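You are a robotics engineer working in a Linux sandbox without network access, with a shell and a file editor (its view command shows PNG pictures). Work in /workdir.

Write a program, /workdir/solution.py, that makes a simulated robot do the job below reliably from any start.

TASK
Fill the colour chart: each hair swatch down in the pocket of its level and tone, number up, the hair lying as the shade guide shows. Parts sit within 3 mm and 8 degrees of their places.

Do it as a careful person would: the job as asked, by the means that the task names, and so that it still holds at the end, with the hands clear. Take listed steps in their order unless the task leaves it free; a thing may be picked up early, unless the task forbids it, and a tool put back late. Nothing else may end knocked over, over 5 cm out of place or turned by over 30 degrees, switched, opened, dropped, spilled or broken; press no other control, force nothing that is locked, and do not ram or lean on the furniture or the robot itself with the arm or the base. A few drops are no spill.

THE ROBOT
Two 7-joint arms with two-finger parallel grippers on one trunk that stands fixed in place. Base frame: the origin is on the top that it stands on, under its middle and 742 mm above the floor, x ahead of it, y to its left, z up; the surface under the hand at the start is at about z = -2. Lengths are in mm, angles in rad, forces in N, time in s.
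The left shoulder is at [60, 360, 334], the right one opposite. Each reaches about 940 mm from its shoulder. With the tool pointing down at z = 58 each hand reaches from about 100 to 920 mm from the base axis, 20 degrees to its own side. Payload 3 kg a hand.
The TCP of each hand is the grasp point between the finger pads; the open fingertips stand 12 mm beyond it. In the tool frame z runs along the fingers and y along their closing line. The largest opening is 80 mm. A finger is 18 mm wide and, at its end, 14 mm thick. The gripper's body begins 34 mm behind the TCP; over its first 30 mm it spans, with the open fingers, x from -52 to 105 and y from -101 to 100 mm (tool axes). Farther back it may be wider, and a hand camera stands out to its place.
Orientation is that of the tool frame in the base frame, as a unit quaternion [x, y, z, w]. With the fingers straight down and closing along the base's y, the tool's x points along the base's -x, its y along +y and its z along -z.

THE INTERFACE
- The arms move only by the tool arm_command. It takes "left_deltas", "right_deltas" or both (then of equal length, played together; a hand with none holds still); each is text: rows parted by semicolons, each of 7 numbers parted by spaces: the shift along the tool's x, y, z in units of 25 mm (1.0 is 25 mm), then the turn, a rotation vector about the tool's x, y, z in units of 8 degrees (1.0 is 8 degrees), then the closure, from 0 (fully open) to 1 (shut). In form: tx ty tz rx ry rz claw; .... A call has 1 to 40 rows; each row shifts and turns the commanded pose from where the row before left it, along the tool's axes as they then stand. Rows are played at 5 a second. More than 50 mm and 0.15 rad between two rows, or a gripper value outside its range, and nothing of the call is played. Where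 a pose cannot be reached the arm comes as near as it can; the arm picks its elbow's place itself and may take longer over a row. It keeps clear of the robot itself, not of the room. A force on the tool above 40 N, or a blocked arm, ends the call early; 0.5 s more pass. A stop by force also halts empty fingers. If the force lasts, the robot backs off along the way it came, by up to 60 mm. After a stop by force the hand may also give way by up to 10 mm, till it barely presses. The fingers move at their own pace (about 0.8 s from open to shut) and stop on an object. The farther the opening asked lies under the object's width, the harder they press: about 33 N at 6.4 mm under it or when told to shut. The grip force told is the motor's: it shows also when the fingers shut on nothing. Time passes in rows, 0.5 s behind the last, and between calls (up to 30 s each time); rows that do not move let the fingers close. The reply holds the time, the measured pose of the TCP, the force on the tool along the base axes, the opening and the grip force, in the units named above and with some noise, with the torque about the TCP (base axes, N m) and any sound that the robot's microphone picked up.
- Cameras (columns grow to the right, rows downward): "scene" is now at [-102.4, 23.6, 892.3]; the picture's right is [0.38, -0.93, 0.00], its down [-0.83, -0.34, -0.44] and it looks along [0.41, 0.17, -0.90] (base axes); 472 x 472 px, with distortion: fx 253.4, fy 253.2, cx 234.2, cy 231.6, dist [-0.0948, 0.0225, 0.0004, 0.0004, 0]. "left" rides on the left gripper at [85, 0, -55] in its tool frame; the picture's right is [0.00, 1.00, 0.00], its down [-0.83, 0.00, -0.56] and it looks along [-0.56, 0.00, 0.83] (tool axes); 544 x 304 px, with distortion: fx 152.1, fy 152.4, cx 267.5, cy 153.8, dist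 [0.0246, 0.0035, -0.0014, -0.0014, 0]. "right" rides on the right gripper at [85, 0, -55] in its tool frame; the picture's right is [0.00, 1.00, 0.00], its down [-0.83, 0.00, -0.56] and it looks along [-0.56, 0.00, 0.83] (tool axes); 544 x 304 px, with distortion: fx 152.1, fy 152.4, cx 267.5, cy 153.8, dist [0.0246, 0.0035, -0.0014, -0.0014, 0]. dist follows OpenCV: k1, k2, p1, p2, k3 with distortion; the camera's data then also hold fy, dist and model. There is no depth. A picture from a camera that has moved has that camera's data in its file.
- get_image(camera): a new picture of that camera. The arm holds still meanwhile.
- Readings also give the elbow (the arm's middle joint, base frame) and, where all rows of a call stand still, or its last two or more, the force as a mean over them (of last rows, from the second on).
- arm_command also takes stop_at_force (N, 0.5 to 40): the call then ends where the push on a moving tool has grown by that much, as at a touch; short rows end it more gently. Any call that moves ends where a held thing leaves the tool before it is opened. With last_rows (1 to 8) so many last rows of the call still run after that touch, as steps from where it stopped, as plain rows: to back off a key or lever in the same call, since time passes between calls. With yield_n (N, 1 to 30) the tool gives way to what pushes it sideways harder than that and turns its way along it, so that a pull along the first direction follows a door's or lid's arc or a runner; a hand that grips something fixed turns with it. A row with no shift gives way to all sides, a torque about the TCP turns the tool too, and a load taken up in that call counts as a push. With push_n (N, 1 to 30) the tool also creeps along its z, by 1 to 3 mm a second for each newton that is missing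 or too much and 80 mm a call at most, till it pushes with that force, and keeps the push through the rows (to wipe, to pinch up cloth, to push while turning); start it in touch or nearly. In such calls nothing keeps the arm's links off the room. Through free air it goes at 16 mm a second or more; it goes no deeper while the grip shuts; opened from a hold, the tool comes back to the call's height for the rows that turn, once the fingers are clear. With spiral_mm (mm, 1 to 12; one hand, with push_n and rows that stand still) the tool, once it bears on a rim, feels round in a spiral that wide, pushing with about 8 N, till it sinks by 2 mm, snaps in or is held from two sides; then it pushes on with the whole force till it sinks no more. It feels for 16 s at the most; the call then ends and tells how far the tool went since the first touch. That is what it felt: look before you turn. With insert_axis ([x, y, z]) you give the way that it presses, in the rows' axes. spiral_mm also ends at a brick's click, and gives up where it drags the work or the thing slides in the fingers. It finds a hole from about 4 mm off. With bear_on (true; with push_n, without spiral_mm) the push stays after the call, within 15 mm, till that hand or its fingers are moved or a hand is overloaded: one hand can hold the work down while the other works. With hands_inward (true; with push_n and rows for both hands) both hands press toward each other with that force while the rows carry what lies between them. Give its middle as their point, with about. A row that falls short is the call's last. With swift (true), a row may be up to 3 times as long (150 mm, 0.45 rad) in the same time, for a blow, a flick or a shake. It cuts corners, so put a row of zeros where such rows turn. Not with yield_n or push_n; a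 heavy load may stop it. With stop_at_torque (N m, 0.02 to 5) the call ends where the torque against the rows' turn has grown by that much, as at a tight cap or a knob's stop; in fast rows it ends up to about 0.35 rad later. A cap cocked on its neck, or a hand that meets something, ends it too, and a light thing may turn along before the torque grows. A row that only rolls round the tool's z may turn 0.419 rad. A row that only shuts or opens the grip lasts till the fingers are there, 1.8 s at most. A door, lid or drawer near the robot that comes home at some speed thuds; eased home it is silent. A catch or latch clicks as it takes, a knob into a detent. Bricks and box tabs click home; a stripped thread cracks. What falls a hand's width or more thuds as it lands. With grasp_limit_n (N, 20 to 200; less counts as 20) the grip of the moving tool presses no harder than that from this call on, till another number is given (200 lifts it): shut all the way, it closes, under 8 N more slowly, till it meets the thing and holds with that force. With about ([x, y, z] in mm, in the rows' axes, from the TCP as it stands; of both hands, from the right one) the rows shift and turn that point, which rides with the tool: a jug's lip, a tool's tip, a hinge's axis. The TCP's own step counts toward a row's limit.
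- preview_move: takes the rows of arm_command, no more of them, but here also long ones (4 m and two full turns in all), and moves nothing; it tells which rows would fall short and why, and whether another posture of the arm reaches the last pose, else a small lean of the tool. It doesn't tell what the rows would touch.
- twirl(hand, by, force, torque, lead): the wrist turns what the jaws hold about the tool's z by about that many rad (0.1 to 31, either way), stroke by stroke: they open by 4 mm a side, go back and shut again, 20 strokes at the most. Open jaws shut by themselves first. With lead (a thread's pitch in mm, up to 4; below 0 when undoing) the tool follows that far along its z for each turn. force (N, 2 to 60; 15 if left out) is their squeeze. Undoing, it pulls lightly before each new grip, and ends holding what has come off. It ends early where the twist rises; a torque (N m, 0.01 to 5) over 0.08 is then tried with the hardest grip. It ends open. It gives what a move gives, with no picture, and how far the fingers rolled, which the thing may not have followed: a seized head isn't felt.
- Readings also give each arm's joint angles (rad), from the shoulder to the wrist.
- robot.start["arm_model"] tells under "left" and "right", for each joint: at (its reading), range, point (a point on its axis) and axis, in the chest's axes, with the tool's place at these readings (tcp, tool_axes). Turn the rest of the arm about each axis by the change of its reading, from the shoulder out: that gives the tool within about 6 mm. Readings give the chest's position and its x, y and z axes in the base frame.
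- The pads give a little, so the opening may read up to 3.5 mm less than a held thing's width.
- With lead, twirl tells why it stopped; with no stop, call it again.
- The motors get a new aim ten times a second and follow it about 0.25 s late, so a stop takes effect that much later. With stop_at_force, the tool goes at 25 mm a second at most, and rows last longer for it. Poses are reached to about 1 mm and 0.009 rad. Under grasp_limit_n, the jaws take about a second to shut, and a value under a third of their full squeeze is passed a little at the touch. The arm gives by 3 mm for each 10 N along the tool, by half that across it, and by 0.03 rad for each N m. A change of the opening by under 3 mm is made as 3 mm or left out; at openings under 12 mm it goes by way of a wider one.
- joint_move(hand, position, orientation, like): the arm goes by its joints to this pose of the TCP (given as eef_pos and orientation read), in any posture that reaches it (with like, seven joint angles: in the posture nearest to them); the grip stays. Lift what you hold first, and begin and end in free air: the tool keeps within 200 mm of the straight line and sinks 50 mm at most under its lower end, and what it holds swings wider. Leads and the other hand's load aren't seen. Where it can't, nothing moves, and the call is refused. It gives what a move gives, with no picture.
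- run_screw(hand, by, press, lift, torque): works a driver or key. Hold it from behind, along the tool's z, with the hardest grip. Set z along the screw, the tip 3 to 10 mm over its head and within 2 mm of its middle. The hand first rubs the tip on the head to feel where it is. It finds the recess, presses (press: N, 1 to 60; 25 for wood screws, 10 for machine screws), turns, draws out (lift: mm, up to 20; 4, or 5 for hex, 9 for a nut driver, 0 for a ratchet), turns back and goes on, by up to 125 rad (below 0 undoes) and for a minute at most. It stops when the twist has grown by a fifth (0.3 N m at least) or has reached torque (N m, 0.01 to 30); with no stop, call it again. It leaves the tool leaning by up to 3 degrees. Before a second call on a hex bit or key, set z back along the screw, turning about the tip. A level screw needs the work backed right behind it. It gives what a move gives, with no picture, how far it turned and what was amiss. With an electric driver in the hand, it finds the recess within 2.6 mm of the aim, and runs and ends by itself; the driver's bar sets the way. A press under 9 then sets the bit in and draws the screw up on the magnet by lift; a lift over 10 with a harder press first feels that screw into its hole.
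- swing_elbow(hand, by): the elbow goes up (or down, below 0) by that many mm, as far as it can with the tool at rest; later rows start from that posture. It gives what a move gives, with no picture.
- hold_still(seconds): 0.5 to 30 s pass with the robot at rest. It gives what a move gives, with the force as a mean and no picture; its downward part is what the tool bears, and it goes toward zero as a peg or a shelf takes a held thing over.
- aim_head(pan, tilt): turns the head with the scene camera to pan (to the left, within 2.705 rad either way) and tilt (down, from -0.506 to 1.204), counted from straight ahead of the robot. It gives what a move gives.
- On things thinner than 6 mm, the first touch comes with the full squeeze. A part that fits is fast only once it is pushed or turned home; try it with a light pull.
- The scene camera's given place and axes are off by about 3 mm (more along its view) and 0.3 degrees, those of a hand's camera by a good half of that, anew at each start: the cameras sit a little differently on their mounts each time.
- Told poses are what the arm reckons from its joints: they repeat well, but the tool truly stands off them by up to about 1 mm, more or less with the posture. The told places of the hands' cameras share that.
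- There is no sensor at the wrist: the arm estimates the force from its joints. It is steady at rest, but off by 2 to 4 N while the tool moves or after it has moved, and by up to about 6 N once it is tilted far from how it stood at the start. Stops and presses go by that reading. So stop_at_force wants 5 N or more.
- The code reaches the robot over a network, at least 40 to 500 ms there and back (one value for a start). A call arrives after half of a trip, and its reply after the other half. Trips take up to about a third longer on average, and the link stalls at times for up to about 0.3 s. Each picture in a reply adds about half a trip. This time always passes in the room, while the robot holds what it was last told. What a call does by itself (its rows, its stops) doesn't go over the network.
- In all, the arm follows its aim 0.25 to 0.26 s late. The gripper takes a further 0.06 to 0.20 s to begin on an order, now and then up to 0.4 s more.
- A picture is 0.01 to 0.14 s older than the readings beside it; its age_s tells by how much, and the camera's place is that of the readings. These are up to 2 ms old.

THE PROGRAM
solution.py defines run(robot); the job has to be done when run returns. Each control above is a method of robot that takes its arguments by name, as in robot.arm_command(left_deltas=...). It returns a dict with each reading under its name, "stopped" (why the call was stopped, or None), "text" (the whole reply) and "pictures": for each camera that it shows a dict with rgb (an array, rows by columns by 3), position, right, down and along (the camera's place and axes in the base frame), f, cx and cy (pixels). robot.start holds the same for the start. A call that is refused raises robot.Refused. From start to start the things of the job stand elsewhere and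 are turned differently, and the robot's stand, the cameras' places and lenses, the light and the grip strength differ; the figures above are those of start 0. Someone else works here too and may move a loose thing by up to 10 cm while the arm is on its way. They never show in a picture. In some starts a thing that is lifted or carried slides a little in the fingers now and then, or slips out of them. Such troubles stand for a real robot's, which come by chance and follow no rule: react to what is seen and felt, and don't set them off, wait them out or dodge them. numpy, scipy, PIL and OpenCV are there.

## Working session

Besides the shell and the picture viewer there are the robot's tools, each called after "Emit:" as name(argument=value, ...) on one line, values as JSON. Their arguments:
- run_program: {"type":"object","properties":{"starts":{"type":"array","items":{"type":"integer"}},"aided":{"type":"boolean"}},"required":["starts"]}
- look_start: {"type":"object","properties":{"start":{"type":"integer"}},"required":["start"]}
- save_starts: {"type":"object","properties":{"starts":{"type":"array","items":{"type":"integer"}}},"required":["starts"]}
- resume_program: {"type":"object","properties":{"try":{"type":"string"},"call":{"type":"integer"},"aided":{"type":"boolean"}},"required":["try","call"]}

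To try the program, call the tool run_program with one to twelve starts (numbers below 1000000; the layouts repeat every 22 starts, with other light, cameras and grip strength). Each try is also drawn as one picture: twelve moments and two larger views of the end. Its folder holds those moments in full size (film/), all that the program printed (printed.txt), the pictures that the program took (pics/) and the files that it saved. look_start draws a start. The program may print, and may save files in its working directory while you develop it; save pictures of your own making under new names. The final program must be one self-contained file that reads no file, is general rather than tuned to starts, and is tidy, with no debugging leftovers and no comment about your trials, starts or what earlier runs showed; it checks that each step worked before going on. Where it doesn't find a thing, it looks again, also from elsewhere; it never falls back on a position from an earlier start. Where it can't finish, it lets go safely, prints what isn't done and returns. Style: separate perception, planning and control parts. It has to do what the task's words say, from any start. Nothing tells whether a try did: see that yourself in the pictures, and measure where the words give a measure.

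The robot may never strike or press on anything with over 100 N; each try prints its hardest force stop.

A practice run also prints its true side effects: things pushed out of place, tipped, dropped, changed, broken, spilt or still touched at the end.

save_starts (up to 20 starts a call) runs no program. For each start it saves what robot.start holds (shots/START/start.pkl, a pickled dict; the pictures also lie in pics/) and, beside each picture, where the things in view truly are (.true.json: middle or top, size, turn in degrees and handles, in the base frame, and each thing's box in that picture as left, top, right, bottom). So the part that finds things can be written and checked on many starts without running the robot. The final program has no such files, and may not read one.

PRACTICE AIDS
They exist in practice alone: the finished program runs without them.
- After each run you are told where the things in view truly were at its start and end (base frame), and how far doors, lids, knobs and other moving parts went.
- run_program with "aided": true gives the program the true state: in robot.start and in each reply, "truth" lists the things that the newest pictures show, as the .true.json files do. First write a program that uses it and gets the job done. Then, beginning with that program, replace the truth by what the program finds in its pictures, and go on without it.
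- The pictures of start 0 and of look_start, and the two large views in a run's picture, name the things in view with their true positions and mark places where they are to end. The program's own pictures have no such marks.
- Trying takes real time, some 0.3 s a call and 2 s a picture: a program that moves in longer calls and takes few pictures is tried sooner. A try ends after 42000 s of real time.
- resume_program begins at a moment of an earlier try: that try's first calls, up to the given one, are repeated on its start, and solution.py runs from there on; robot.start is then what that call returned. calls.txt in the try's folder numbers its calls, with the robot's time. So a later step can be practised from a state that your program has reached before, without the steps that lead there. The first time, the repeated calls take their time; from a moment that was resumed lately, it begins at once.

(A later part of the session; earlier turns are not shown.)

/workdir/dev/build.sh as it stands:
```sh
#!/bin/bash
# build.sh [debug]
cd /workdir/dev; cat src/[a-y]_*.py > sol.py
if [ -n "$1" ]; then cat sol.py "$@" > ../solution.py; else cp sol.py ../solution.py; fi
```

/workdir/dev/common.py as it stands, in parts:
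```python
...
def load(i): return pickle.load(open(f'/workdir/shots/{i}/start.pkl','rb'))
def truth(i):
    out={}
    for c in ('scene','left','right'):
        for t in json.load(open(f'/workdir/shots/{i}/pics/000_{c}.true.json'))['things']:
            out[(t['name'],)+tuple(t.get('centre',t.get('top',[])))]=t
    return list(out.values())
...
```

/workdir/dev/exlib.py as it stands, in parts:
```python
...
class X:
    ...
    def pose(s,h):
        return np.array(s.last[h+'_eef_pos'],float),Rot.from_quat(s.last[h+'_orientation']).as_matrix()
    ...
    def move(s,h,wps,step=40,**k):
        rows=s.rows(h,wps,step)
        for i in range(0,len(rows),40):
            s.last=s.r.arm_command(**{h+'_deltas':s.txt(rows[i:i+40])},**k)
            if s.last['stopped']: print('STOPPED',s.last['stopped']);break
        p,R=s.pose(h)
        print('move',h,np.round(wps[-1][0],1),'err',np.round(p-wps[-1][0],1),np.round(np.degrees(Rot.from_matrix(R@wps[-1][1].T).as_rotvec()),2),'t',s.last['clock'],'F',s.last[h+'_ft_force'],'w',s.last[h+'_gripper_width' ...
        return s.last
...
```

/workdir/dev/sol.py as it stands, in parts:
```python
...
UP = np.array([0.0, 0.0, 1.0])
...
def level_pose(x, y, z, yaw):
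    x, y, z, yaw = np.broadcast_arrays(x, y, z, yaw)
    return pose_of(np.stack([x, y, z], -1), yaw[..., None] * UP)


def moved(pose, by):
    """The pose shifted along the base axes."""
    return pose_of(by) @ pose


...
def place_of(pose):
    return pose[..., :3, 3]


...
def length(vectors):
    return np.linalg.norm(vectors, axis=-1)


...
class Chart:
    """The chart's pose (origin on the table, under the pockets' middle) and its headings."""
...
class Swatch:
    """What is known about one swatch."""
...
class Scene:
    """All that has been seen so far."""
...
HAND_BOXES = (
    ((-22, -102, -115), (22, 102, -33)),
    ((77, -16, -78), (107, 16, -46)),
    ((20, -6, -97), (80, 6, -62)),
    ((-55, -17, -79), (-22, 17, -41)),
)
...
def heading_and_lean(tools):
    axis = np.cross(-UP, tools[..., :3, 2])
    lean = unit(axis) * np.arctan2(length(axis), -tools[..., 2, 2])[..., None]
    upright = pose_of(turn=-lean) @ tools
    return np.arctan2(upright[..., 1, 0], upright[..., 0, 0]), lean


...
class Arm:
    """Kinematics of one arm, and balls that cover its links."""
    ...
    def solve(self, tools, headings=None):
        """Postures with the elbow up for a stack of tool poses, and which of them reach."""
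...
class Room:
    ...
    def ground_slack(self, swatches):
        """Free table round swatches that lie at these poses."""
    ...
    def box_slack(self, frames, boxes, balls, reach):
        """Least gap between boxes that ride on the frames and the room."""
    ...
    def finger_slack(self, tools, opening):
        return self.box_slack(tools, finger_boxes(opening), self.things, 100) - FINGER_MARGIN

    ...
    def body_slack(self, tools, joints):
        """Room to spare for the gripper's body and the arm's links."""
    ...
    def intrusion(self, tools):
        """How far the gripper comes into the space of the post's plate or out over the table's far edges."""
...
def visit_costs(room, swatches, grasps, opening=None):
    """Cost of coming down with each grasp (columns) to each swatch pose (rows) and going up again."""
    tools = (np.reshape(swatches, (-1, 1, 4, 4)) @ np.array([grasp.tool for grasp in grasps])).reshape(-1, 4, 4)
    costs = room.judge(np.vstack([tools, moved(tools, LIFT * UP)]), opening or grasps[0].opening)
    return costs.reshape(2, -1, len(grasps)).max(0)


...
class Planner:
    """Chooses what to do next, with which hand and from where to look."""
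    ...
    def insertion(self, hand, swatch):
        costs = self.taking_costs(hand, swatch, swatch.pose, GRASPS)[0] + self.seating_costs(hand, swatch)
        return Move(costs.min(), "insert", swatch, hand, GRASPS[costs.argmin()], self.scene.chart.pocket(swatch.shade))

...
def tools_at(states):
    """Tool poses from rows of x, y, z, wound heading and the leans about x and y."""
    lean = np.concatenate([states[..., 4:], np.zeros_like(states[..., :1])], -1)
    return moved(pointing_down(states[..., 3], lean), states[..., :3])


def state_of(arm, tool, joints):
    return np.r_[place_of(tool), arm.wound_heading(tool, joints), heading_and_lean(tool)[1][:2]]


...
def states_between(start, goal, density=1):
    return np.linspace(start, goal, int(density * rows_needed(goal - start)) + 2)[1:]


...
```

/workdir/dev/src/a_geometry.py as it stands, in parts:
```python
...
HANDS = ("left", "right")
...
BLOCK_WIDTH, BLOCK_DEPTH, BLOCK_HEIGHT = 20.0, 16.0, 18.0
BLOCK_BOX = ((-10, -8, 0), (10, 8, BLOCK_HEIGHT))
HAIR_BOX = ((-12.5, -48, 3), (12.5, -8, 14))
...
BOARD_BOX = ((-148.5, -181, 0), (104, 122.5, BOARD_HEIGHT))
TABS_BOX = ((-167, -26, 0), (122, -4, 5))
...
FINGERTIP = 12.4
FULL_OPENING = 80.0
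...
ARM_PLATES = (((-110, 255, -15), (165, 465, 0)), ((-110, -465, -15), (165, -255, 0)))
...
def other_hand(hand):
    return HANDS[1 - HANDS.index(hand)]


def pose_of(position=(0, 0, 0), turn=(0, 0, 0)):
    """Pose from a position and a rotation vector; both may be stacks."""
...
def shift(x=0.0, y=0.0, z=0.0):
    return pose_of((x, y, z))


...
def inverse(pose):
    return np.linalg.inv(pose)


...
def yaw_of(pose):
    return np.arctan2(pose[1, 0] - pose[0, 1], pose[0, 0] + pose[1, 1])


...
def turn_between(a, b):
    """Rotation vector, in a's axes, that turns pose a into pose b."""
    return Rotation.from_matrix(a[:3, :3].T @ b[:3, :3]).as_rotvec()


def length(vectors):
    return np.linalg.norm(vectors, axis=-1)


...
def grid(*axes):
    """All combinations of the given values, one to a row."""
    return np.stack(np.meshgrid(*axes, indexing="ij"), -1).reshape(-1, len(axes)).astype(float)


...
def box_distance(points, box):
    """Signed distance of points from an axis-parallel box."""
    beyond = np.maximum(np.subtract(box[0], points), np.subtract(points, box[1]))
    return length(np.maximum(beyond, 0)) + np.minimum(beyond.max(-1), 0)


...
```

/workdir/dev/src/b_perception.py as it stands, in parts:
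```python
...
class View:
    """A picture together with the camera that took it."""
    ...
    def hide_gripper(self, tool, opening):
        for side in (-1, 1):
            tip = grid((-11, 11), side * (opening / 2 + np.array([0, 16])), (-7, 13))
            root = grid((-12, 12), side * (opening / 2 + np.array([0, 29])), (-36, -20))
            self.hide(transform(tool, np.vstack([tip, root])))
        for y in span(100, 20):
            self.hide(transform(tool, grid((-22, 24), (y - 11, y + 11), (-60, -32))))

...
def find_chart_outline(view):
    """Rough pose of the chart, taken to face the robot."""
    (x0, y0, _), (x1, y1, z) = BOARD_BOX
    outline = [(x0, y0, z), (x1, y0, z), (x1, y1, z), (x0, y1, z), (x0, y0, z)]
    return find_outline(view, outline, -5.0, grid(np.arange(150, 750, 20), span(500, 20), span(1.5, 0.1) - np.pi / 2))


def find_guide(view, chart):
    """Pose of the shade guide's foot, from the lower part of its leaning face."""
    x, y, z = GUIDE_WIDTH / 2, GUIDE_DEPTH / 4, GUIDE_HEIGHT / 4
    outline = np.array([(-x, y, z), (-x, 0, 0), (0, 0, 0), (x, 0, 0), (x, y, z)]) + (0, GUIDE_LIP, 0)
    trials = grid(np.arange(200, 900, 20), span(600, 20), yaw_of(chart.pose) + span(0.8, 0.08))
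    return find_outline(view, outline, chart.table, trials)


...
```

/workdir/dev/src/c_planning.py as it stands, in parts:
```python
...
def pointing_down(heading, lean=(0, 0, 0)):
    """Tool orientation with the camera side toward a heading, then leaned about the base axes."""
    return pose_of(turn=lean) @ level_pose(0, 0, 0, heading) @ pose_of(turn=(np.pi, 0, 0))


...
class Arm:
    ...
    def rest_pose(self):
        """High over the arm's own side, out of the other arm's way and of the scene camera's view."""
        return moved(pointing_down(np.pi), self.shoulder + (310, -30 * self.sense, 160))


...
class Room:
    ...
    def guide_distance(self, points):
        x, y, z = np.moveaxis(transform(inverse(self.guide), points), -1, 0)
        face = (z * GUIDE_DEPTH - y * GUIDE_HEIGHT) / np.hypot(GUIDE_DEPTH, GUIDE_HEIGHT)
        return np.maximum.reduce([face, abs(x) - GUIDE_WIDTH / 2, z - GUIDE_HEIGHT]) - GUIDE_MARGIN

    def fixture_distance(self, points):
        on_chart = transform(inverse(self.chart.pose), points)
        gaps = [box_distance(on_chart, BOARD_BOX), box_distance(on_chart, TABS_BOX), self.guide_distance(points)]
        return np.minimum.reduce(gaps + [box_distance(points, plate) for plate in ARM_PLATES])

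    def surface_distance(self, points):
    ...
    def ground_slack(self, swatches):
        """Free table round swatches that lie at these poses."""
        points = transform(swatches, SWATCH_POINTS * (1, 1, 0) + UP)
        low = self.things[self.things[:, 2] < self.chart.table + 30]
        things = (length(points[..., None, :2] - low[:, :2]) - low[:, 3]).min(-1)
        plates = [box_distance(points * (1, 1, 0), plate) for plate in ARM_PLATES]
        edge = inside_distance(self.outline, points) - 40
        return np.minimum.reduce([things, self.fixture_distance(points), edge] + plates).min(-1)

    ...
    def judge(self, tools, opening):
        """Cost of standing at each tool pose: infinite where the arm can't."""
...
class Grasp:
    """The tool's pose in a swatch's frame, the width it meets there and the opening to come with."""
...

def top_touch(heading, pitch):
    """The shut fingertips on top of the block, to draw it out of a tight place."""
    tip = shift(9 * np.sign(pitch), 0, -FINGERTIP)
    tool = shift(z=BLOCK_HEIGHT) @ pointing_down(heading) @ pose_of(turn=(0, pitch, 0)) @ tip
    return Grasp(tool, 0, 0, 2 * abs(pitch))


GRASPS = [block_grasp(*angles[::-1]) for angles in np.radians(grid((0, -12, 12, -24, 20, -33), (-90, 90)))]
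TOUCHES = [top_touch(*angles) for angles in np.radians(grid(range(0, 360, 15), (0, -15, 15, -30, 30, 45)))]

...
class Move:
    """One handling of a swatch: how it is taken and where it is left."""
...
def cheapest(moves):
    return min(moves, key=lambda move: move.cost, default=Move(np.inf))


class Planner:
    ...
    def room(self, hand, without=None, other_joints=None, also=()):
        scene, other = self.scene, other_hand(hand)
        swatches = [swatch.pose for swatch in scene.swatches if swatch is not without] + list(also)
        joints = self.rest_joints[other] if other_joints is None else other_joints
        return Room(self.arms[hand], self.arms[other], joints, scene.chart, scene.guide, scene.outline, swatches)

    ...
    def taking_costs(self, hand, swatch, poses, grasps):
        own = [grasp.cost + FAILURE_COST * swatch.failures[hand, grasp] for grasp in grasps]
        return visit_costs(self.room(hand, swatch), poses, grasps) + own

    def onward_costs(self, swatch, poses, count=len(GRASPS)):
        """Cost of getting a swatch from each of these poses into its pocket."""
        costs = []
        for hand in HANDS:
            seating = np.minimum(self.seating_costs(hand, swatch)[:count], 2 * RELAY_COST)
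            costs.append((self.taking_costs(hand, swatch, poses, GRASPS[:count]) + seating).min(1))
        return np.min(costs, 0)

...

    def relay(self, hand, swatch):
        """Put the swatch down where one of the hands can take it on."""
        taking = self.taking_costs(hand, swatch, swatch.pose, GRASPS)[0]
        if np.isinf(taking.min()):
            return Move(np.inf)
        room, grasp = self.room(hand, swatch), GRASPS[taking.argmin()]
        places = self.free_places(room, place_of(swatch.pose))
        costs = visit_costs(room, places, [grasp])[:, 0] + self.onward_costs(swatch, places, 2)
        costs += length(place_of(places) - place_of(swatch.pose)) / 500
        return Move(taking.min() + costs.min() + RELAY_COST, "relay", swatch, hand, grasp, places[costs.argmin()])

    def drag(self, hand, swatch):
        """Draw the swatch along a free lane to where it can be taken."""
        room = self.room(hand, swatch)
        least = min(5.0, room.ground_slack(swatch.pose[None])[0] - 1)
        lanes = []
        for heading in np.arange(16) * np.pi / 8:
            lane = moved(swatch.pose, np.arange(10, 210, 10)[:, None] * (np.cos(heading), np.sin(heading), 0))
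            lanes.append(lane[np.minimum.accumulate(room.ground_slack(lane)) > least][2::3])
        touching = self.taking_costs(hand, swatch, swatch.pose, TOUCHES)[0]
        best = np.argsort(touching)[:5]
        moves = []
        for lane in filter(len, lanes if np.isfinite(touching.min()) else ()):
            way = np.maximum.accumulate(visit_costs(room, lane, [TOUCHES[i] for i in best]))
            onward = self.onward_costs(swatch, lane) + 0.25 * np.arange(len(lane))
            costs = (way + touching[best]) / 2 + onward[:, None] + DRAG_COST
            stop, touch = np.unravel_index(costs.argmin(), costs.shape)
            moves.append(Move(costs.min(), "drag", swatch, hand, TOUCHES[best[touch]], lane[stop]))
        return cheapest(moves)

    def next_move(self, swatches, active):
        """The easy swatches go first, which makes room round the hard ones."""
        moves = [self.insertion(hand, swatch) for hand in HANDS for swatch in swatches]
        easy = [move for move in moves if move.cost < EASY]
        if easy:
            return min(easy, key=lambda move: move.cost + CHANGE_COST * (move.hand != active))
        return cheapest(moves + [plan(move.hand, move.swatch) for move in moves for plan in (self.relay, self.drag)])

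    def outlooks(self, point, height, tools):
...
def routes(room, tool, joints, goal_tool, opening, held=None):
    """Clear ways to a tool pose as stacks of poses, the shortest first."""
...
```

View /workdir/tmp/a.png

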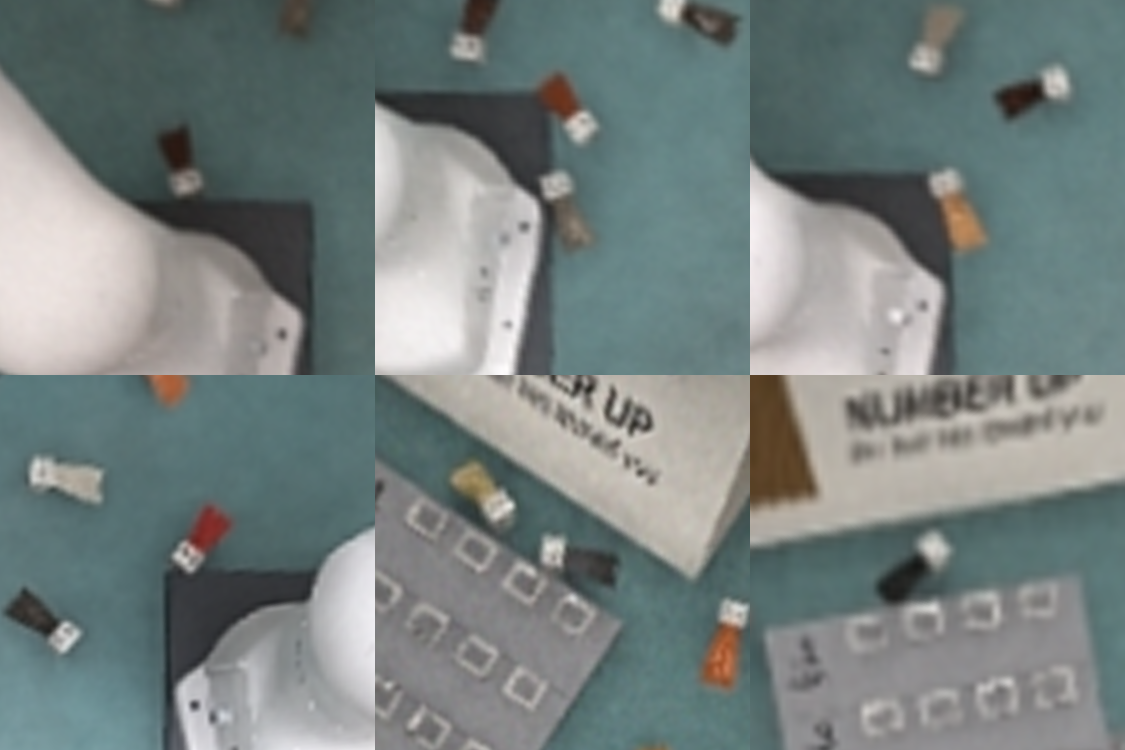

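```bash
cd /workdir/dev && python - <<'EOF'
p='src/c_planning.py';s=open(p).read()
s=s.replace('''        gaps = [box_distance(on_chart, BOARD_BOX), box_distance(on_chart, TABS_BOX), self.guide_distance(points)]
        return np.minimum.reduce(gaps + [box_distance(points, plate) for plate in ARM_PLATES])
''','''        return np.minimum.reduce([box_distance(on_chart, BOARD_BOX), box_distance(on_chart, TABS_BOX), self.guide_distance(points)])
''')
s=s.replace('''        plates = [box_distance(points * (1, 1, 0), plate) for plate in ARM_PLATES]
''','').replace('edge] + plates).min(-1)','edge]).min(-1)')
s=s.replace('''def top_touch(''','''def end_grasp(heading, pitch):
    """The fingers on the two ends of the swatch, where there is no room beside it."""
    height = 1.2 + FINGERTIP * np.cos(pitch) + 9 * abs(np.sin(pitch))
    tool = shift(0, -20, 8) @ pointing_down(heading) @ pose_of(turn=(0, pitch, 0)) @ shift(z=(8 - height) / np.cos(pitch))
    return Grasp(tool, SWATCH_LENGTH, SWATCH_LENGTH + 10, 1.5 + 3 * abs(pitch))


def top_touch(''')
s=s.replace('''TOUCHES = [''','''END_GRASPS = [end_grasp(*angles) for angles in np.radians(grid((0, 180), (0, -12, 12, -24, 20)))]
TOUCHES = [''')
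s=s.replace('''    def relay(self, hand, swatch):''','''    def relay(self, hand, swatch, grasps):''').replace('''        taking = self.taking_costs(hand, swatch, swatch.pose, GRASPS)[0]
''','''        taking = self.taking_costs(hand, swatch, swatch.pose, grasps)[0]
''').replace('GRASPS[taking.argmin()]','grasps[taking.argmin()]')
s=s.replace('''        return cheapest(moves + [plan(move.hand, move.swatch) for move in moves for plan in (self.relay, self.drag)])
''','''        for hand, swatch in itertools.product(HANDS, swatches):
            moves += [self.relay(hand, swatch, GRASPS), self.relay(hand, swatch, END_GRASPS), self.drag(hand, swatch)]
        return cheapest(moves)
''')
s=s.replace('for heading in np.arange(16) * np.pi / 8:','for heading in yaw_of(room.chart.pose) + np.arange(16) * np.pi / 8:')
s=s.replace('''    return min(moves, key=lambda move: move.cost, default=Move(np.inf))''','''    return min([Move(np.inf), *moves], key=lambda move: move.cost)''')
open(p,'w').write(s)
p='src/a_geometry.py';s=open(p).read()
s=s.replace('BLOCK_BOX =','SWATCH_LENGTH = 56.0\nBLOCK_BOX =',1)
open(p,'w').write(s)
EOF
./build.sh && export OMP_NUM_THREADS=1 && (python t_plan.py 6 10 14 7  > ../tmp/p1.txt 2>&1 & python t_plan.py 15 17 20 > ../tmp/p2.txt 2>&1; wait); cat ../tmp/p1.txt ../tmp/p2.txt
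```

```text
   drag right 4.2 [165. 252.  -4.] 134.0 h150 pitch -15 [ 52. -31.   0.] intr [0.]
   drag left 4.2 [116. -45.  -4.] -166.0 h-75 pitch 30 [ 54. -72.   0.] intr [0.]
   relay left 4.3 [527.  15.  -4.] -152.0 h0 pitch 0 [-85.  94.   0.] intr [0.]
   drag left 4.6 [ 198. -321.   -4.] 65.0 h-75 pitch -30 [87. 22.  0.] intr [0.]
   insert right 4.8 [235. 329.  -4.] -153.0 h90 pitch -24 [  70. -467.   10.] intr [0.]
L 6 moves 20 rows [726] 70s
   relay right 5.1 [513. -82.  -8.] -9.0 h180 pitch 0 [-90. -77.   0.] intr [0.]
   drag right 5.4 [136.  17.  -8.] 15.0 h15 pitch -15 [ 13. 149.   0.] intr [0.]
L 10 moves 18 rows [676] 24s
   relay left 3.2 [137. -79.  -9.] 58.0 h-90 pitch -12 [59. 82.  0.] intr [0.]
   drag right 3.4 [288. 374.  -9.] 121.0 h165 pitch -15 [29. -6.  0.] intr [0.]
   drag left 4.5 [451.  26.  -9.] -8.0 h165 pitch 0 [ -99. -150.    0.] intr [0.]
   drag right 4.4 [485.  69.  -9.] 127.0 h15 pitch 0 [ -99. -150.    0.] intr [0.]
   drag right 4.6 [108. 100.  -9.] -126.0 h165 pitch -15 [125. -83.   0.] intr [0.]
   drag left 9.5 [ 17. -98.  -9.] 114.0 h30 pitch 45 [149. 101.   0.] intr [0.]
L 14 moves 21 rows [830] 68s
    ROUTE False left [308.78  48.97  59.23] [262.24 535.43  59.23] 9.1s
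    ROUTE False left [262.24 535.43  59.23] [445.42  29.72  59.23] 8.6s
   drag left 3.6 [ 162. -225.   -4.] -137.0 h-135 pitch -15 [59. -8.  0.] intr [0.]
   drag right 4.0 [140. 244.  -4.] 68.0 h-150 pitch -15 [59. -8.  0.] intr [0.]
   drag right 4.9 [77. 79. -4.] -76.0 h135 pitch -30 [58. 15.  0.] intr [0.]
L 7 moves 19 rows [758] 50s
Counter({'insert': 63, 'drag': 12, 'relay': 3})
   drag right 3.3 [ 527. -266.  -10.] -18.0 h-150 pitch 0 [-55.  23.   0.] intr [0.]
   drag left 3.6 [ 118. -106.  -10.] 153.0 h150 pitch -15 [ 42. -43.   0.] intr [0.]
   drag left 4.1 [ 252. -368.  -10.] 20.0 h0 pitch -30 [56. 23.  0.] intr [0.]
   drag left 5.2 [  38. -171.  -10.] 124.0 h75 pitch 30 [90. -1.  0.] intr [0.]
   drag right 5.5 [110.  85. -10.] -172.0 h-150 pitch -30 [64. 63.  0.] intr [0.]
   relay right 5.5 [527.  73. -10.] 20.0 h180 pitch -12 [-52.  71.   0.] intr [0.]
   relay right 5.8 [542. -34. -10.] -2.0 h180 pitch -12 [-67. 178.   0.] intr [0.]
   STUCK [(array([170., 358., -10.]), np.float64(112.0))]
L 15 moves 22 rows [865] 109s
   drag right 3.6 [145. 232.  -6.] -61.0 h-30 pitch -15 [ 24. -55.   0.] intr [0.]
   drag left 4.2 [ 207. -331.   -6.] 116.0 h-135 pitch -30 [82. 36.  0.] intr [0.]
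   relay right 5.7 [496. -25.  -6.] -167.0 h0 pitch -12 [-76. 160.   0.] intr [0.]
L 17 moves 19 rows [830] 34s
   drag right 3.9 [127. 234.  -3.] 127.0 h165 pitch -15 [ 32. -50.   0.] intr [0.]
   drag right 6.7 [189. 323.  -3.] 78.0 h90 pitch 45 [ 148. -103.    0.] intr [0.]
   STUCK [(array([497., -31.,  -3.]), np.float64(-143.0)), (array([ 81., 254.,  -3.]), np.float64(-71.0))]
L 20 moves 16 rows [742] 22s
Counter({'insert': 45, 'drag': 9, 'relay': 3, None: 2})
```

```bash
cd /workdir/dev && cat > setup.py <<'EOF'
from common import load,truth,pickle,loadpic
from sol import *
import time,sys
np.set_printoptions(suppress=True,precision=2,linewidth=200)
S=pickle.load(open('/workdir/dev/scenes.pkl','rb'))
def desc(g): 
    h,l=heading_and_lean(g.tool);return 'h%d pitch %d'%(round(np.degrees(h)),round(np.degrees(np.arcsin(g.tool[2,0]))))
def setup(i):
    s=load(i);c,g,o=S[i];ch=Chart(c);chest=pose_of(s['chest position'])
    arms={h:Arm(s['arm_model'][h],chest) for h in HANDS};sc=Scene(ch,g,o);pl=Planner(arms,sc)
    P=[level_pose(*t['centre'][:2],c[2,3],np.radians(t['yaw']))@shift(0,20) for t in truth(i) if t['name']=='hair swatch']
    perm=np.random.default_rng(i).permutation(16)
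    sc.swatches=[Swatch(p,np.eye(16)[k]) for p,k in zip(P,perm)]
    return sc,pl
def only(sc,x,y):
    sc.swatches=[min(sc.swatches,key=lambda w:length(place_of(w.pose)[:2]-(x,y)))];return sc.swatches[0]
EOF
cat > tmp1.py <<'EOF'
from setup import *
for i,x,y in ((15,170,358),(20,81,254),(20,497,-31)):
    sc,pl=setup(i);w=only(sc,x,y)
    for h in HANDS:
        r=pl.room(h,w);T=np.array([w.pose@g.tool for g in TOUCHES]);j,ok=r.arm.solve(T);b=r.body_slack(T,j);f=r.finger_slack(T,0)
        hs=r.box_slack(T,HAND_BOXES,np.vstack([r.things,r.robot,r.own_foot]),190)-4
        print(i,h,'ground',r.ground_slack(w.pose[None]),'visit',visit_costs(r,w.pose,TOUCHES).min())
        for k in np.argsort(-(b-100*~ok))[:4]:print('   ',desc(TOUCHES[k]),ok[k],b[k].round(),hs[k].round(),f[k].round(),j[k])
        k=hs.argmax();print('   best hand',desc(TOUCHES[k]),ok[k],b[k].round(),hs[k].round(),f[k].round(),j[k])
sc,pl=setup(7);w=only(sc,262,535);m=pl.insertion('left',w);print(m.cost,desc(m.grasp));a=pl.arms['left'];T=moved(w.pose@m.grasp.tool,42*UP);j=a.solve(T[None])[0][0];print(j,state_of(a,T,j))
T2=moved(m.target@m.grasp.tool,32*UP);j2=a.solve(T2[None])[0][0];print(j2,state_of(a,T2,j2))
st=states_between(state_of(a,T,j),state_of(a,T2,j2));r=pl.room('left',w);J,ok=a.solve(tools_at(st),st[:,3]);print(np.c_[J,ok,r.body_slack(tools_at(st),J),r.intrusion(tools_at(st))]);print(sc.outline)
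EOF
python tmp1.py
```

```text
15 left ground [191.52] visit inf
    h-120 pitch -30 False -1.0 -1.0 18.0 [ 0.04 -0.05  0.    2.98 -0.11  0.48 -3.13]
    h-105 pitch -30 False -1.0 -1.0 18.0 [ 0.01 -0.05 -0.    2.98  0.14  0.48 -3.15]
    h-135 pitch -30 False -4.0 -4.0 18.0 [ 0.07 -0.06  0.01  2.98 -0.35  0.48 -3.11]
    h-75 pitch -30 False -4.0 -4.0 18.0 [-0.06 -0.07 -0.01  2.98  0.6   0.49 -3.18]
   best hand h-120 pitch -30 False -1.0 -1.0 18.0 [ 0.04 -0.05  0.    2.98 -0.11  0.48 -3.13]
15 right ground [191.52] visit inf
    h-120 pitch -30 True -5.0 -1.0 18.0 [ 1.16  1.05  0.22  1.29  0.41  0.94 -1.99]
    h15 pitch 45 True -5.0 -5.0 18.0 [0.72 1.13 0.76 1.71 0.41 0.13 1.52]
    h-135 pitch -30 True -6.0 -4.0 18.0 [ 1.13  0.99  0.27  1.44  0.45  0.72 -1.81]
    h-105 pitch -30 True -7.0 -1.0 18.0 [ 1.2   1.14  0.18  1.1   0.35  1.15 -2.15]
   best hand h-120 pitch -30 True -5.0 -1.0 18.0 [ 1.16  1.05  0.22  1.29  0.41  0.94 -1.99]
20 left ground [166.83] visit inf
    h-15 pitch -30 False -3.0 -3.0 18.0 [ 1.4  -0.16  0.    2.98 -0.09  0.56 -3.15]
    h0 pitch -30 False -3.0 -3.0 18.0 [ 1.35 -0.17 -0.    2.98  0.1   0.56 -3.13]
    h-30 pitch -30 False -7.0 -7.0 18.0 [ 1.46 -0.19  0.01  2.98 -0.27  0.57 -3.17]
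    h-135 pitch 45 False -7.0 -7.0 18.0 [ 0.95  0.17  0.05  2.98  0.59  0.7  -0.07]
   best hand h-15 pitch -30 False -3.0 -3.0 18.0 [ 1.4  -0.16  0.    2.98 -0.09  0.56 -3.15]
20 right ground [166.83] visit inf
    h0 pitch -30 True -3.0 -3.0 18.0 [ 1.11  0.75  0.37  2.19 -0.11 -0.21 -0.46]
    h-135 pitch 45 True -7.0 -7.0 18.0 [0.92 0.79 0.53 1.97 0.96 0.5  0.87]
    h15 pitch -30 True -7.0 -7.0 18.0 [ 0.9   0.8   0.58  2.16  0.03 -0.08 -0.94]
    h30 pitch -30 True -7.0 -7.0 18.0 [ 0.89  0.79  0.62  2.1   0.36  0.12 -1.48]
   best hand h-15 pitch -30 True -15.0 -3.0 18.0 [ 1.41  0.71  0.11  2.2  -0.05 -0.29 -0.11]
20 left ground [0.99] visit 0.27863425062075686
    h-30 pitch -15 True 24.0 24.0 14.0 [ 0.99  0.63 -0.26  2.14 -0.25  0.23  1.15]
    h135 pitch 30 True 23.0 23.0 16.0 [ 1.39  0.77 -0.57  2.26  0.07 -0.15 -2.33]
    h165 pitch 30 True 23.0 23.0 17.0 [ 1.29  0.7  -0.53  2.12 -0.63  0.29 -1.25]
    h150 pitch 30 True 23.0 23.0 18.0 [ 1.47  0.79 -0.68  2.21 -0.23  0.03 -1.78]
   best hand h-30 pitch -15 True 24.0 24.0 14.0 [ 0.99  0.63 -0.26  2.14 -0.25  0.23  1.15]
20 right ground [0.99] visit 0.14443944358661312
    h-30 pitch -15 True 24.0 24.0 14.0 [ 0.92  0.57 -0.26  2.31 -0.12  0.06  0.71]
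    h135 pitch 30 True 23.0 23.0 16.0 [ 1.48  0.76 -0.71  2.36 -0.02 -0.1  -2.  ]
    h165 pitch 30 True 23.0 23.0 17.0 [ 0.96  0.65 -0.23  2.41  0.19 -0.39 -2.91]
    h150 pitch 30 True 23.0 23.0 18.0 [ 1.29  0.71 -0.51  2.39  0.21 -0.27 -2.53]
   best hand h-30 pitch -15 True 24.0 24.0 14.0 [ 0.92  0.57 -0.26  2.31 -0.12  0.06  0.71]
2.5455975962347255 h-90 pitch 20
[-0.74  0.03  0.02  2.96  1.07  0.4   0.41] [262.24 535.43  59.23   5.31  -0.29  -0.2 ]
[0.6  0.49 0.06 2.12 0.19 0.84 0.37] [445.42  29.72  59.23   3.     0.05   0.35]
[[-0.62  0.01  0.01  2.98  1.13  0.36  0.36  0.   75.74  0.  ]
 [-0.51  0.    0.01  2.98  1.18  0.33  0.32  0.   69.75  0.  ]
 [-0.39 -0.    0.    2.98  1.23  0.3   0.3   0.   65.67  6.15]
 [-0.28 -0.    0.    2.98  1.26  0.27  0.28  0.   63.54  0.  ]
 [-0.17 -0.    0.    2.98  1.28  0.24  0.28  0.   63.21  0.  ]
 [-0.07  0.    0.01  2.98  1.28  0.22  0.29  0.   64.92  0.  ]
 [ 0.02  0.01  0.01  2.98  1.25  0.2   0.31  0.   68.64  0.  ]
 [ 0.1   0.02  0.02  2.98  1.19  0.19  0.36  0.   74.39  0.  ]
 [ 0.15  0.03  0.03  2.98  1.11  0.18  0.42  0.   81.87  0.  ]
 [ 0.2   0.04  0.05  2.98  1.    0.18  0.5   0.   86.47  0.  ]
 [ 0.22  0.05  0.06  2.97  0.87  0.19  0.58  1.   87.04  0.  ]
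 [ 0.24  0.07  0.08  2.94  0.74  0.2   0.65  1.   81.17  0.  ]
 [ 0.26  0.08  0.09  2.91  0.61  0.23  0.72  1.   78.14  0.  ]
 [ 0.29  0.1   0.09  2.87  0.5   0.26  0.76  1.   76.08  0.  ]
 [ 0.32  0.13  0.09  2.83  0.42  0.3   0.78  1.   71.55  0.  ]
 [ 0.36  0.15  0.08  2.77  0.36  0.34  0.78  1.   70.32  0.  ]
 [ 0.39  0.18  0.08  2.72  0.31  0.39  0.77  1.   69.02  0.  ]
 [ 0.42  0.21  0.07  2.66  0.28  0.44  0.74  1.   68.3   0.  ]
 [ 0.46  0.25  0.07  2.59  0.25  0.49  0.7   1.   67.49  0.  ]
 [ 0.49  0.28  0.07  2.52  0.24  0.54  0.66  1.   67.22  0.  ]
 [ 0.51  0.32  0.07  2.45  0.22  0.6   0.61  1.   67.37  0.  ]
 [ 0.54  0.36  0.06  2.37  0.21  0.66  0.55  1.   67.89  0.  ]
 [ 0.56  0.4   0.06  2.29  0.2   0.71  0.5   1.   68.07  0.  ]
 [ 0.58  0.45  0.06  2.21  0.2   0.78  0.43  1.   66.28  0.  ]
 [ 0.6   0.49  0.06  2.12  0.19  0.84  0.37  1.   64.98  0.  ]]
[[ 870.  670.]
 [ 860.  700.]
 [ 840.  720.]
 [ 790.  730.]
 [ 730.  740.]
 [ 460.  780.]
 [ 370.  790.]
 [ 350.  790.]
 [ 330.  770.]
 [ -20.  240.]
 [ -30.  200.]
 [ -50.   70.]
 [ -90. -210.]
 [ -90. -240.]
 [ -70. -260.]
 [ 260. -510.]
 [ 620. -570.]
 [ 730. -580.]
 [ 750. -560.]
 [ 760. -500.]
 [ 790. -300.]
 [ 810. -160.]
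 [ 870.  640.]]
```

```bash
cd /workdir/dev && python - <<'EOF'
p='src/c_planning.py';s=open(p).read()
s=s.replace('''            onward = self.onward_costs(swatch, lane) + 0.25 * np.arange(len(lane))
''','''            halfway = 30 - length(place_of(lane) - place_of(room.chart.pose)) / 30
            onward = np.minimum(self.onward_costs(swatch, lane), halfway) + 0.25 * np.arange(len(lane))
''')
open(p,'w').write(s)
EOF
cat > src/d_control.py <<'EOF'
# ----------------------------------------------------------------------------
# Control
# ----------------------------------------------------------------------------

MOST_ROWS = 40
TOUCH_FORCE = 8.0
SEATING_FORCE = 12.0


class Setback(Exception):
    """A step didn't turn out as it should."""


class Hand:
    """One arm with its gripper and its camera."""

    def __init__(self, robot, name, readings):
        self.robot, self.name, self.readings = robot, name, readings
        self.aim = self.tool
        self.opening = FULL_OPENING
        self.mount, self.blur = np.zeros(3), 0.8

    def reading(self, key):
        return np.array(self.readings[f"{self.name}_{key}"], float)

    @property
    def tool(self):
        return pose_of(self.reading("eef_pos"), Rotation.from_quat(self.reading("orientation")).as_rotvec())

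    @property
    def joints(self):
        return self.reading("joint angles")

    @property
    def width(self):
        return float(self.reading("gripper_width"))

    def look(self):
        view = View(self.robot.get_image(camera=self.name)["pictures"][self.name], self.mount, self.blur)
        view.hide_gripper(self.tool, self.width)
        return view

    def deltas(self, poses):
        rows = []
        for before, after in zip([self.aim, *poses], poses):
            row = (*place_of(inverse(before) @ after) / 25, *np.degrees(turn_between(before, after)) / 8, 1 - self.opening / FULL_OPENING)
            rows.append(" ".join(f"{value:.5f}" for value in row))
        return {f"{self.name}_deltas": "; ".join(rows)}

    def can_follow(self, poses):
        some = np.unique(np.linspace(0, len(poses) - 1, MOST_ROWS).round().astype(int))
        return "fall short" not in self.robot.preview_move(**self.deltas(poses[some]))["text"]

    def follow(self, poses, **options):
        """Move through the poses, one to a row; tells whether nothing stopped the arm."""
        for first in range(0, len(poses), MOST_ROWS):
            part = poses[first:first + MOST_ROWS]
            self.readings.update(self.robot.arm_command(**self.deltas(part), **options))
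            if self.readings["stopped"]:
                self.aim = self.tool
                return False
            self.aim = part[-1]
        return True

    def move(self, goal, step=5.0, force=TOUCH_FORCE):
        """Go in a straight line, but stop at a touch."""
        return self.follow(straight_line(self.aim, goal, step), stop_at_force=force)

    def rise(self, height):
        return self.follow(straight_line(self.aim, moved(self.aim, height * UP), 12))

    def settle(self, goal):
        """Take out what is left between the measured pose and the goal."""
        for _ in range(3):
            error = place_of(goal) - place_of(self.tool)
            if length(error[:2]) < 0.35:
                break
            self.move(moved(self.aim, error))

    def grip(self, opening, limit=200):
        self.opening = opening
        self.follow([self.aim], grasp_limit_n=limit)

    def take_posture(self, pose, joints):
        orientation = Rotation.from_matrix(pose[:3, :3]).as_quat()
        self.readings.update(self.robot.joint_move(
            hand=self.name, position=place_of(pose).tolist(), orientation=orientation.tolist(), like=joints.tolist()))
        self.aim = self.tool


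EOF
python - <<'EOF'
p='/workdir/dev/src/a_geometry.py';s=open(p).read()
s=s.replace('def length(vectors)','''def straight_line(start, goal, step):
    """Evenly spaced poses after the start, up to the goal."""
    way, turn = place_of(goal) - place_of(start), turn_between(start, goal)
    shares = np.linspace(0, 1, int(max(length(way) / step, length(turn) / 0.1)) + 2)[1:, None]
    return moved(start @ pose_of(turn=shares * turn), shares * way)


def length(vectors)''',1)
open(p,'w').write(s)
EOF
cat > ex5.py <<'EOF'
import re
def run(robot):
    np.set_printoptions(suppress=True,precision=2,linewidth=200)
    s=dict(robot.start);hands={h:Hand(robot,h,s) for h in HANDS}
    chest=pose_of(s['chest position']);arms={h:Arm(s['arm_model'][h],chest) for h in HANDS}
    v=View(s['pictures']['scene']);ch=Chart(find_chart_outline(v));sc=Scene(ch,find_guide(v,ch),np.array([(2000,2000),(-2000,2000),(-2000,-2000),(2000,-2000.)]));pl=Planner(arms,sc)
    def go(h,goal):
        H=hands[h];r=next(routes(pl.room(h,None,hands[other_hand(h)].joints),H.tool,H.joints,goal,H.width),None)
        if r is None: print('no route');return False
        if not H.can_follow(r): print('preview says no');return False
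        ok=H.follow(r);print(h,place_of(goal),ok,place_of(H.tool)-place_of(goal),H.joints,arms[h].solve(goal[None])[0][0]);return True
    for h in HANDS: go(h,arms[h].rest_pose())
    for h in HANDS: hands[h].take_posture(arms[h].rest_pose(),pl.rest_joints[h]);print(hands[h].joints,s['clock'])
    robot.get_image(camera='scene');[hands[h].look() for h in HANDS]
    H=hands['right'];H.grip(0);room=pl.room('right')
    for name,c,angs,d0 in (('foot',(60,360),(0,-30,-60,-90),230),('post',(0,0),(-70,-30,0),200)):
      for a in np.radians(angs):
        u=np.array([np.cos(a),np.sin(a),0]);p=np.array([*c,0])+d0*u
        for hd,pitch in ((0,0),(0,-30),(180,45),(180,30),(90,0),(-90,0),(45,-30),(-45,-30),(120,-30),(-120,-30)):
            T=moved(pointing_down(a+np.radians(hd))@pose_of(turn=(0,np.radians(pitch),0)),p+75*UP)
            if np.isinf(room.judge(T[None],0)[0]) or not go('right',T): continue
            low=moved(T,-50*UP);line=np.array([moved(low,-d*u) for d in np.arange(0,200,1.)])
            t=robot.preview_move(**H.deltas(np.concatenate([[low],line[20:200:5]])))['text']
            j,ok=arms['right'].solve(line);b=room.body_slack(line,j);hs=room.box_slack(line,HAND_BOXES,np.vstack([room.things,room.robot,room.own_foot]),190)-4
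            m=re.search(r'row[s]* (\d+)',t);k=int(m.group(1)) if m else 99
            print('PROBE',name,np.degrees(a).round(),hd,pitch,'robot limit',d0-20-5*(k-2),'mine',d0-np.argmax(b<0),'hand',d0-np.argmax(hs<0),'ik',d0-np.argmax(~ok),re.findall(r': (the [^;]*|[a-z ]*); short by ([\d.]+)',t)[:1])
    go('right',moved(pointing_down(np.pi),(330,-360,120)))
    a0=H.aim;ok=H.follow(straight_line(H.aim,moved(H.aim,(-180,0,0)),30));print(ok,s['text'][:700])
    H.follow(straight_line(H.aim,moved(H.aim,(60,0,0)),30));print(place_of(H.tool),place_of(H.aim),s['stopped'])
    H.follow(straight_line(H.aim,a0,30));print(place_of(H.tool),place_of(H.aim),s['stopped'])
EOF
./build.sh ex5.py
```

```text
(no output)
```

Emit:
run_program(starts=[15])

```text
start 15: the program ran to its end; ended at 213 s after 129 calls; force stops 0; side effects: none; picture: runs/008_start15/film.png
truly, at the start (base frame, mm): hair swatch middle [521.0, -285.0, -1.0], turned -18.0 degrees; hair swatch middle [55.0, -160.0, -1.0], turned 124.0 degrees; hair swatch middle [323.0, 271.0, -1.0], turned -104.0 degrees; hair swatch middle [259.0, -387.0, -1.0], turned 20.0 degrees; hair swatch middle [473.0, 231.0, -1.0], turned 71.0 degrees; hair swatch middle [435.0, -320.0, -1.0], turned -74.0 degrees; hair swatch middle [277.0, -289.0, -1.0], turned -150.0 degrees; hair swatch middle [534.0, 54.0, -1.0], turned 20.0 degrees; hair swatch middle [189.0, 365.0, -1.0], turned 112.0 degrees; hair swatch middle [342.0, 372.0, -1.0], turned 68.0 degrees; hair swatch middle [448.0, -195.0, -1.0], turned -144.0 degrees; hair swatch middle [107.0, 105.0, -1.0], turned -172.0 degrees; hair swatch middle [369.0, -202.0, -1.0], turned 68.0 degrees; hair swatch middle [541.0, -54.0, -1.0],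 turned -2.0 degrees; hair swatch middle [158.0, -168.0, -1.0], turned -12.0 degrees; hair swatch middle [127.0, -88.0, -1.0], turned 153.0 degrees
truly, at the end (base frame, mm): hair swatch middle [521.0, -285.0, -1.0], turned -18.0 degrees; hair swatch middle [55.0, -160.0, -1.0], turned 124.0 degrees; hair swatch middle [323.0, 271.0, -1.0], turned -104.0 degrees; hair swatch middle [259.0, -387.0, -1.0], turned 20.0 degrees; hair swatch middle [473.0, 231.0, -1.0], turned 71.0 degrees; hair swatch middle [435.0, -320.0, -1.0], turned -74.0 degrees; hair swatch middle [277.0, -289.0, -1.0], turned -150.0 degrees; hair swatch middle [534.0, 54.0, -1.0], turned 20.0 degrees; hair swatch middle [189.0, 365.0, -1.0], turned 112.0 degrees; hair swatch middle [342.0, 372.0, -1.0], turned 68.0 degrees; hair swatch middle [448.0, -195.0, -1.0], turned -144.0 degrees; hair swatch middle [107.0, 105.0, -1.0], turned -172.0 degrees; hair swatch middle [369.0, -202.0, -1.0], turned 68.0 degrees; hair swatch middle [541.0, -54.0, -1.0], turned -2.0 degrees; hair swatch middle [158.0, -168.0, -1.0], turned -12.0 degrees; hair swatch middle [127.0, -88.0, -1.0], turned 153.0 degrees
5  0.66  0.75 -2.65]
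PROBE post 0.0 0 -30 robot limit 55 mine 176 hand 176 ik 200 [("the arm would meet the robot's body", '5.0')]
right [200.   0.  75.] True [-0.2  1.7 -1.4] [0.56 0.36 0.39 2.44 0.61 0.96 0.46] [0.85 0.33 0.11 2.43 0.7  1.02 0.39]
PROBE post 0.0 180 45 robot limit 55 mine 82 hand 82 ik 200 [("the arm would meet the robot's body", '5.0')]
right [200.   0.  75.] True [ 0.7  1.5 -1.3] [0.65 0.25 0.4  2.56 0.56 0.71 0.56] [0.97 0.23 0.1  2.55 0.66 0.75 0.49]
PROBE post 0.0 180 30 robot limit 70 mine 110 hand 110 ik 200 [("the arm would meet the robot's body", '4.0')]
right [200.   0.  75.] True [ 0.8  3.4 -2.2] [ 0.3   0.24  0.77  2.71 -0.59  0.3  -3.09] [ 1.15  0.14  0.04  2.76 -0.02  0.24 -3.5 ]
PROBE post 0.0 90 0 robot limit 130 mine 156 hand 156 ik 200 [("the arm would meet the robot's body", '3.0')]
right [200.   0.  75.] True [ 1.   3.4 -2.2] [ 0.89  0.16  0.27  2.74 -0.17  0.24 -0.25] [ 1.2   0.14  0.    2.76  0.    0.24 -0.37]
PROBE post 0.0 -90 0 robot limit 130 mine 156 hand 156 ik 200 [("the arm would meet the robot's body", '4.0')]
right [200.   0.  75.] True [ 1.2  3.8 -1.8] [ 0.43  0.4   0.67  2.4  -0.09  0.93 -2.73] [ 1.1   0.3   0.04  2.41  0.2   0.94 -2.95]
PROBE post 0.0 45 -30 robot limit 60 mine 81 hand 74 ik 200 [("the arm would meet the robot's body", '5.0')]
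right [200.   0.  75.] True [ 0.2  3.3 -2.5] [ 0.1   0.32  1.02  2.71  1.15  0.26 -2.4 ] [ 1.05  0.16  0.1   2.68  1.38  0.48 -2.52]
PROBE post 0.0 -45 -30 robot limit 65 mine 200 hand 200 ik 30 [("the arm would meet the robot's body", '3.0')]
right [ 330. -360.  120.] True [ 0.8  3.5 -1.8] [-0.94 -0.77  1.36  3.02  1.24  0.81 -0.78] [-0.   -0.4  -0.    2.98 -0.    0.39 -0.  ]
True clock: 210.1
left_eef_pos: [370.1, 390.4, 493.9]
left_orientation: [0.0, 1.0, 0.0, 0.0]
left_ft_force: [-0.1, 0.4, -0.5]
left_wrist_torque: [0.06, 0.03, 0.08]
left_gripper_width: 79.9
left_gripper_force: 0.1
left_joint angles: [-0.091, -0.77, -0.005, 2.34, -0.003, 1.571, -0.094]
left_elbow: [-100.0, 346.0, 618.2]
right_eef_pos: [322.3, -356.4, 118.1]
right_orientation: [0.0, 1.0, 0.001, 0.0]
right_ft_force: [1.5, 1.0, -1.0]
right_wrist_torque: [-0.02, 0.02, 0.04]
right_gripper_width: 0.0
right_gripper_force: 20.1
right_joint angles: [-0.955, -1.002, 1.445, 3.033, 1.379, 1.021, -0.829]
right_elbow: [-24.0, -99.9, 513.0]
right hand out of reach, approached as far as the arm can: row 1 (row 1: 
[ 382.6 -357.4  117.9] [ 210. -360.  120.] None
[ 502.6 -357.3  118.1] [ 330. -360.  120.] None
```

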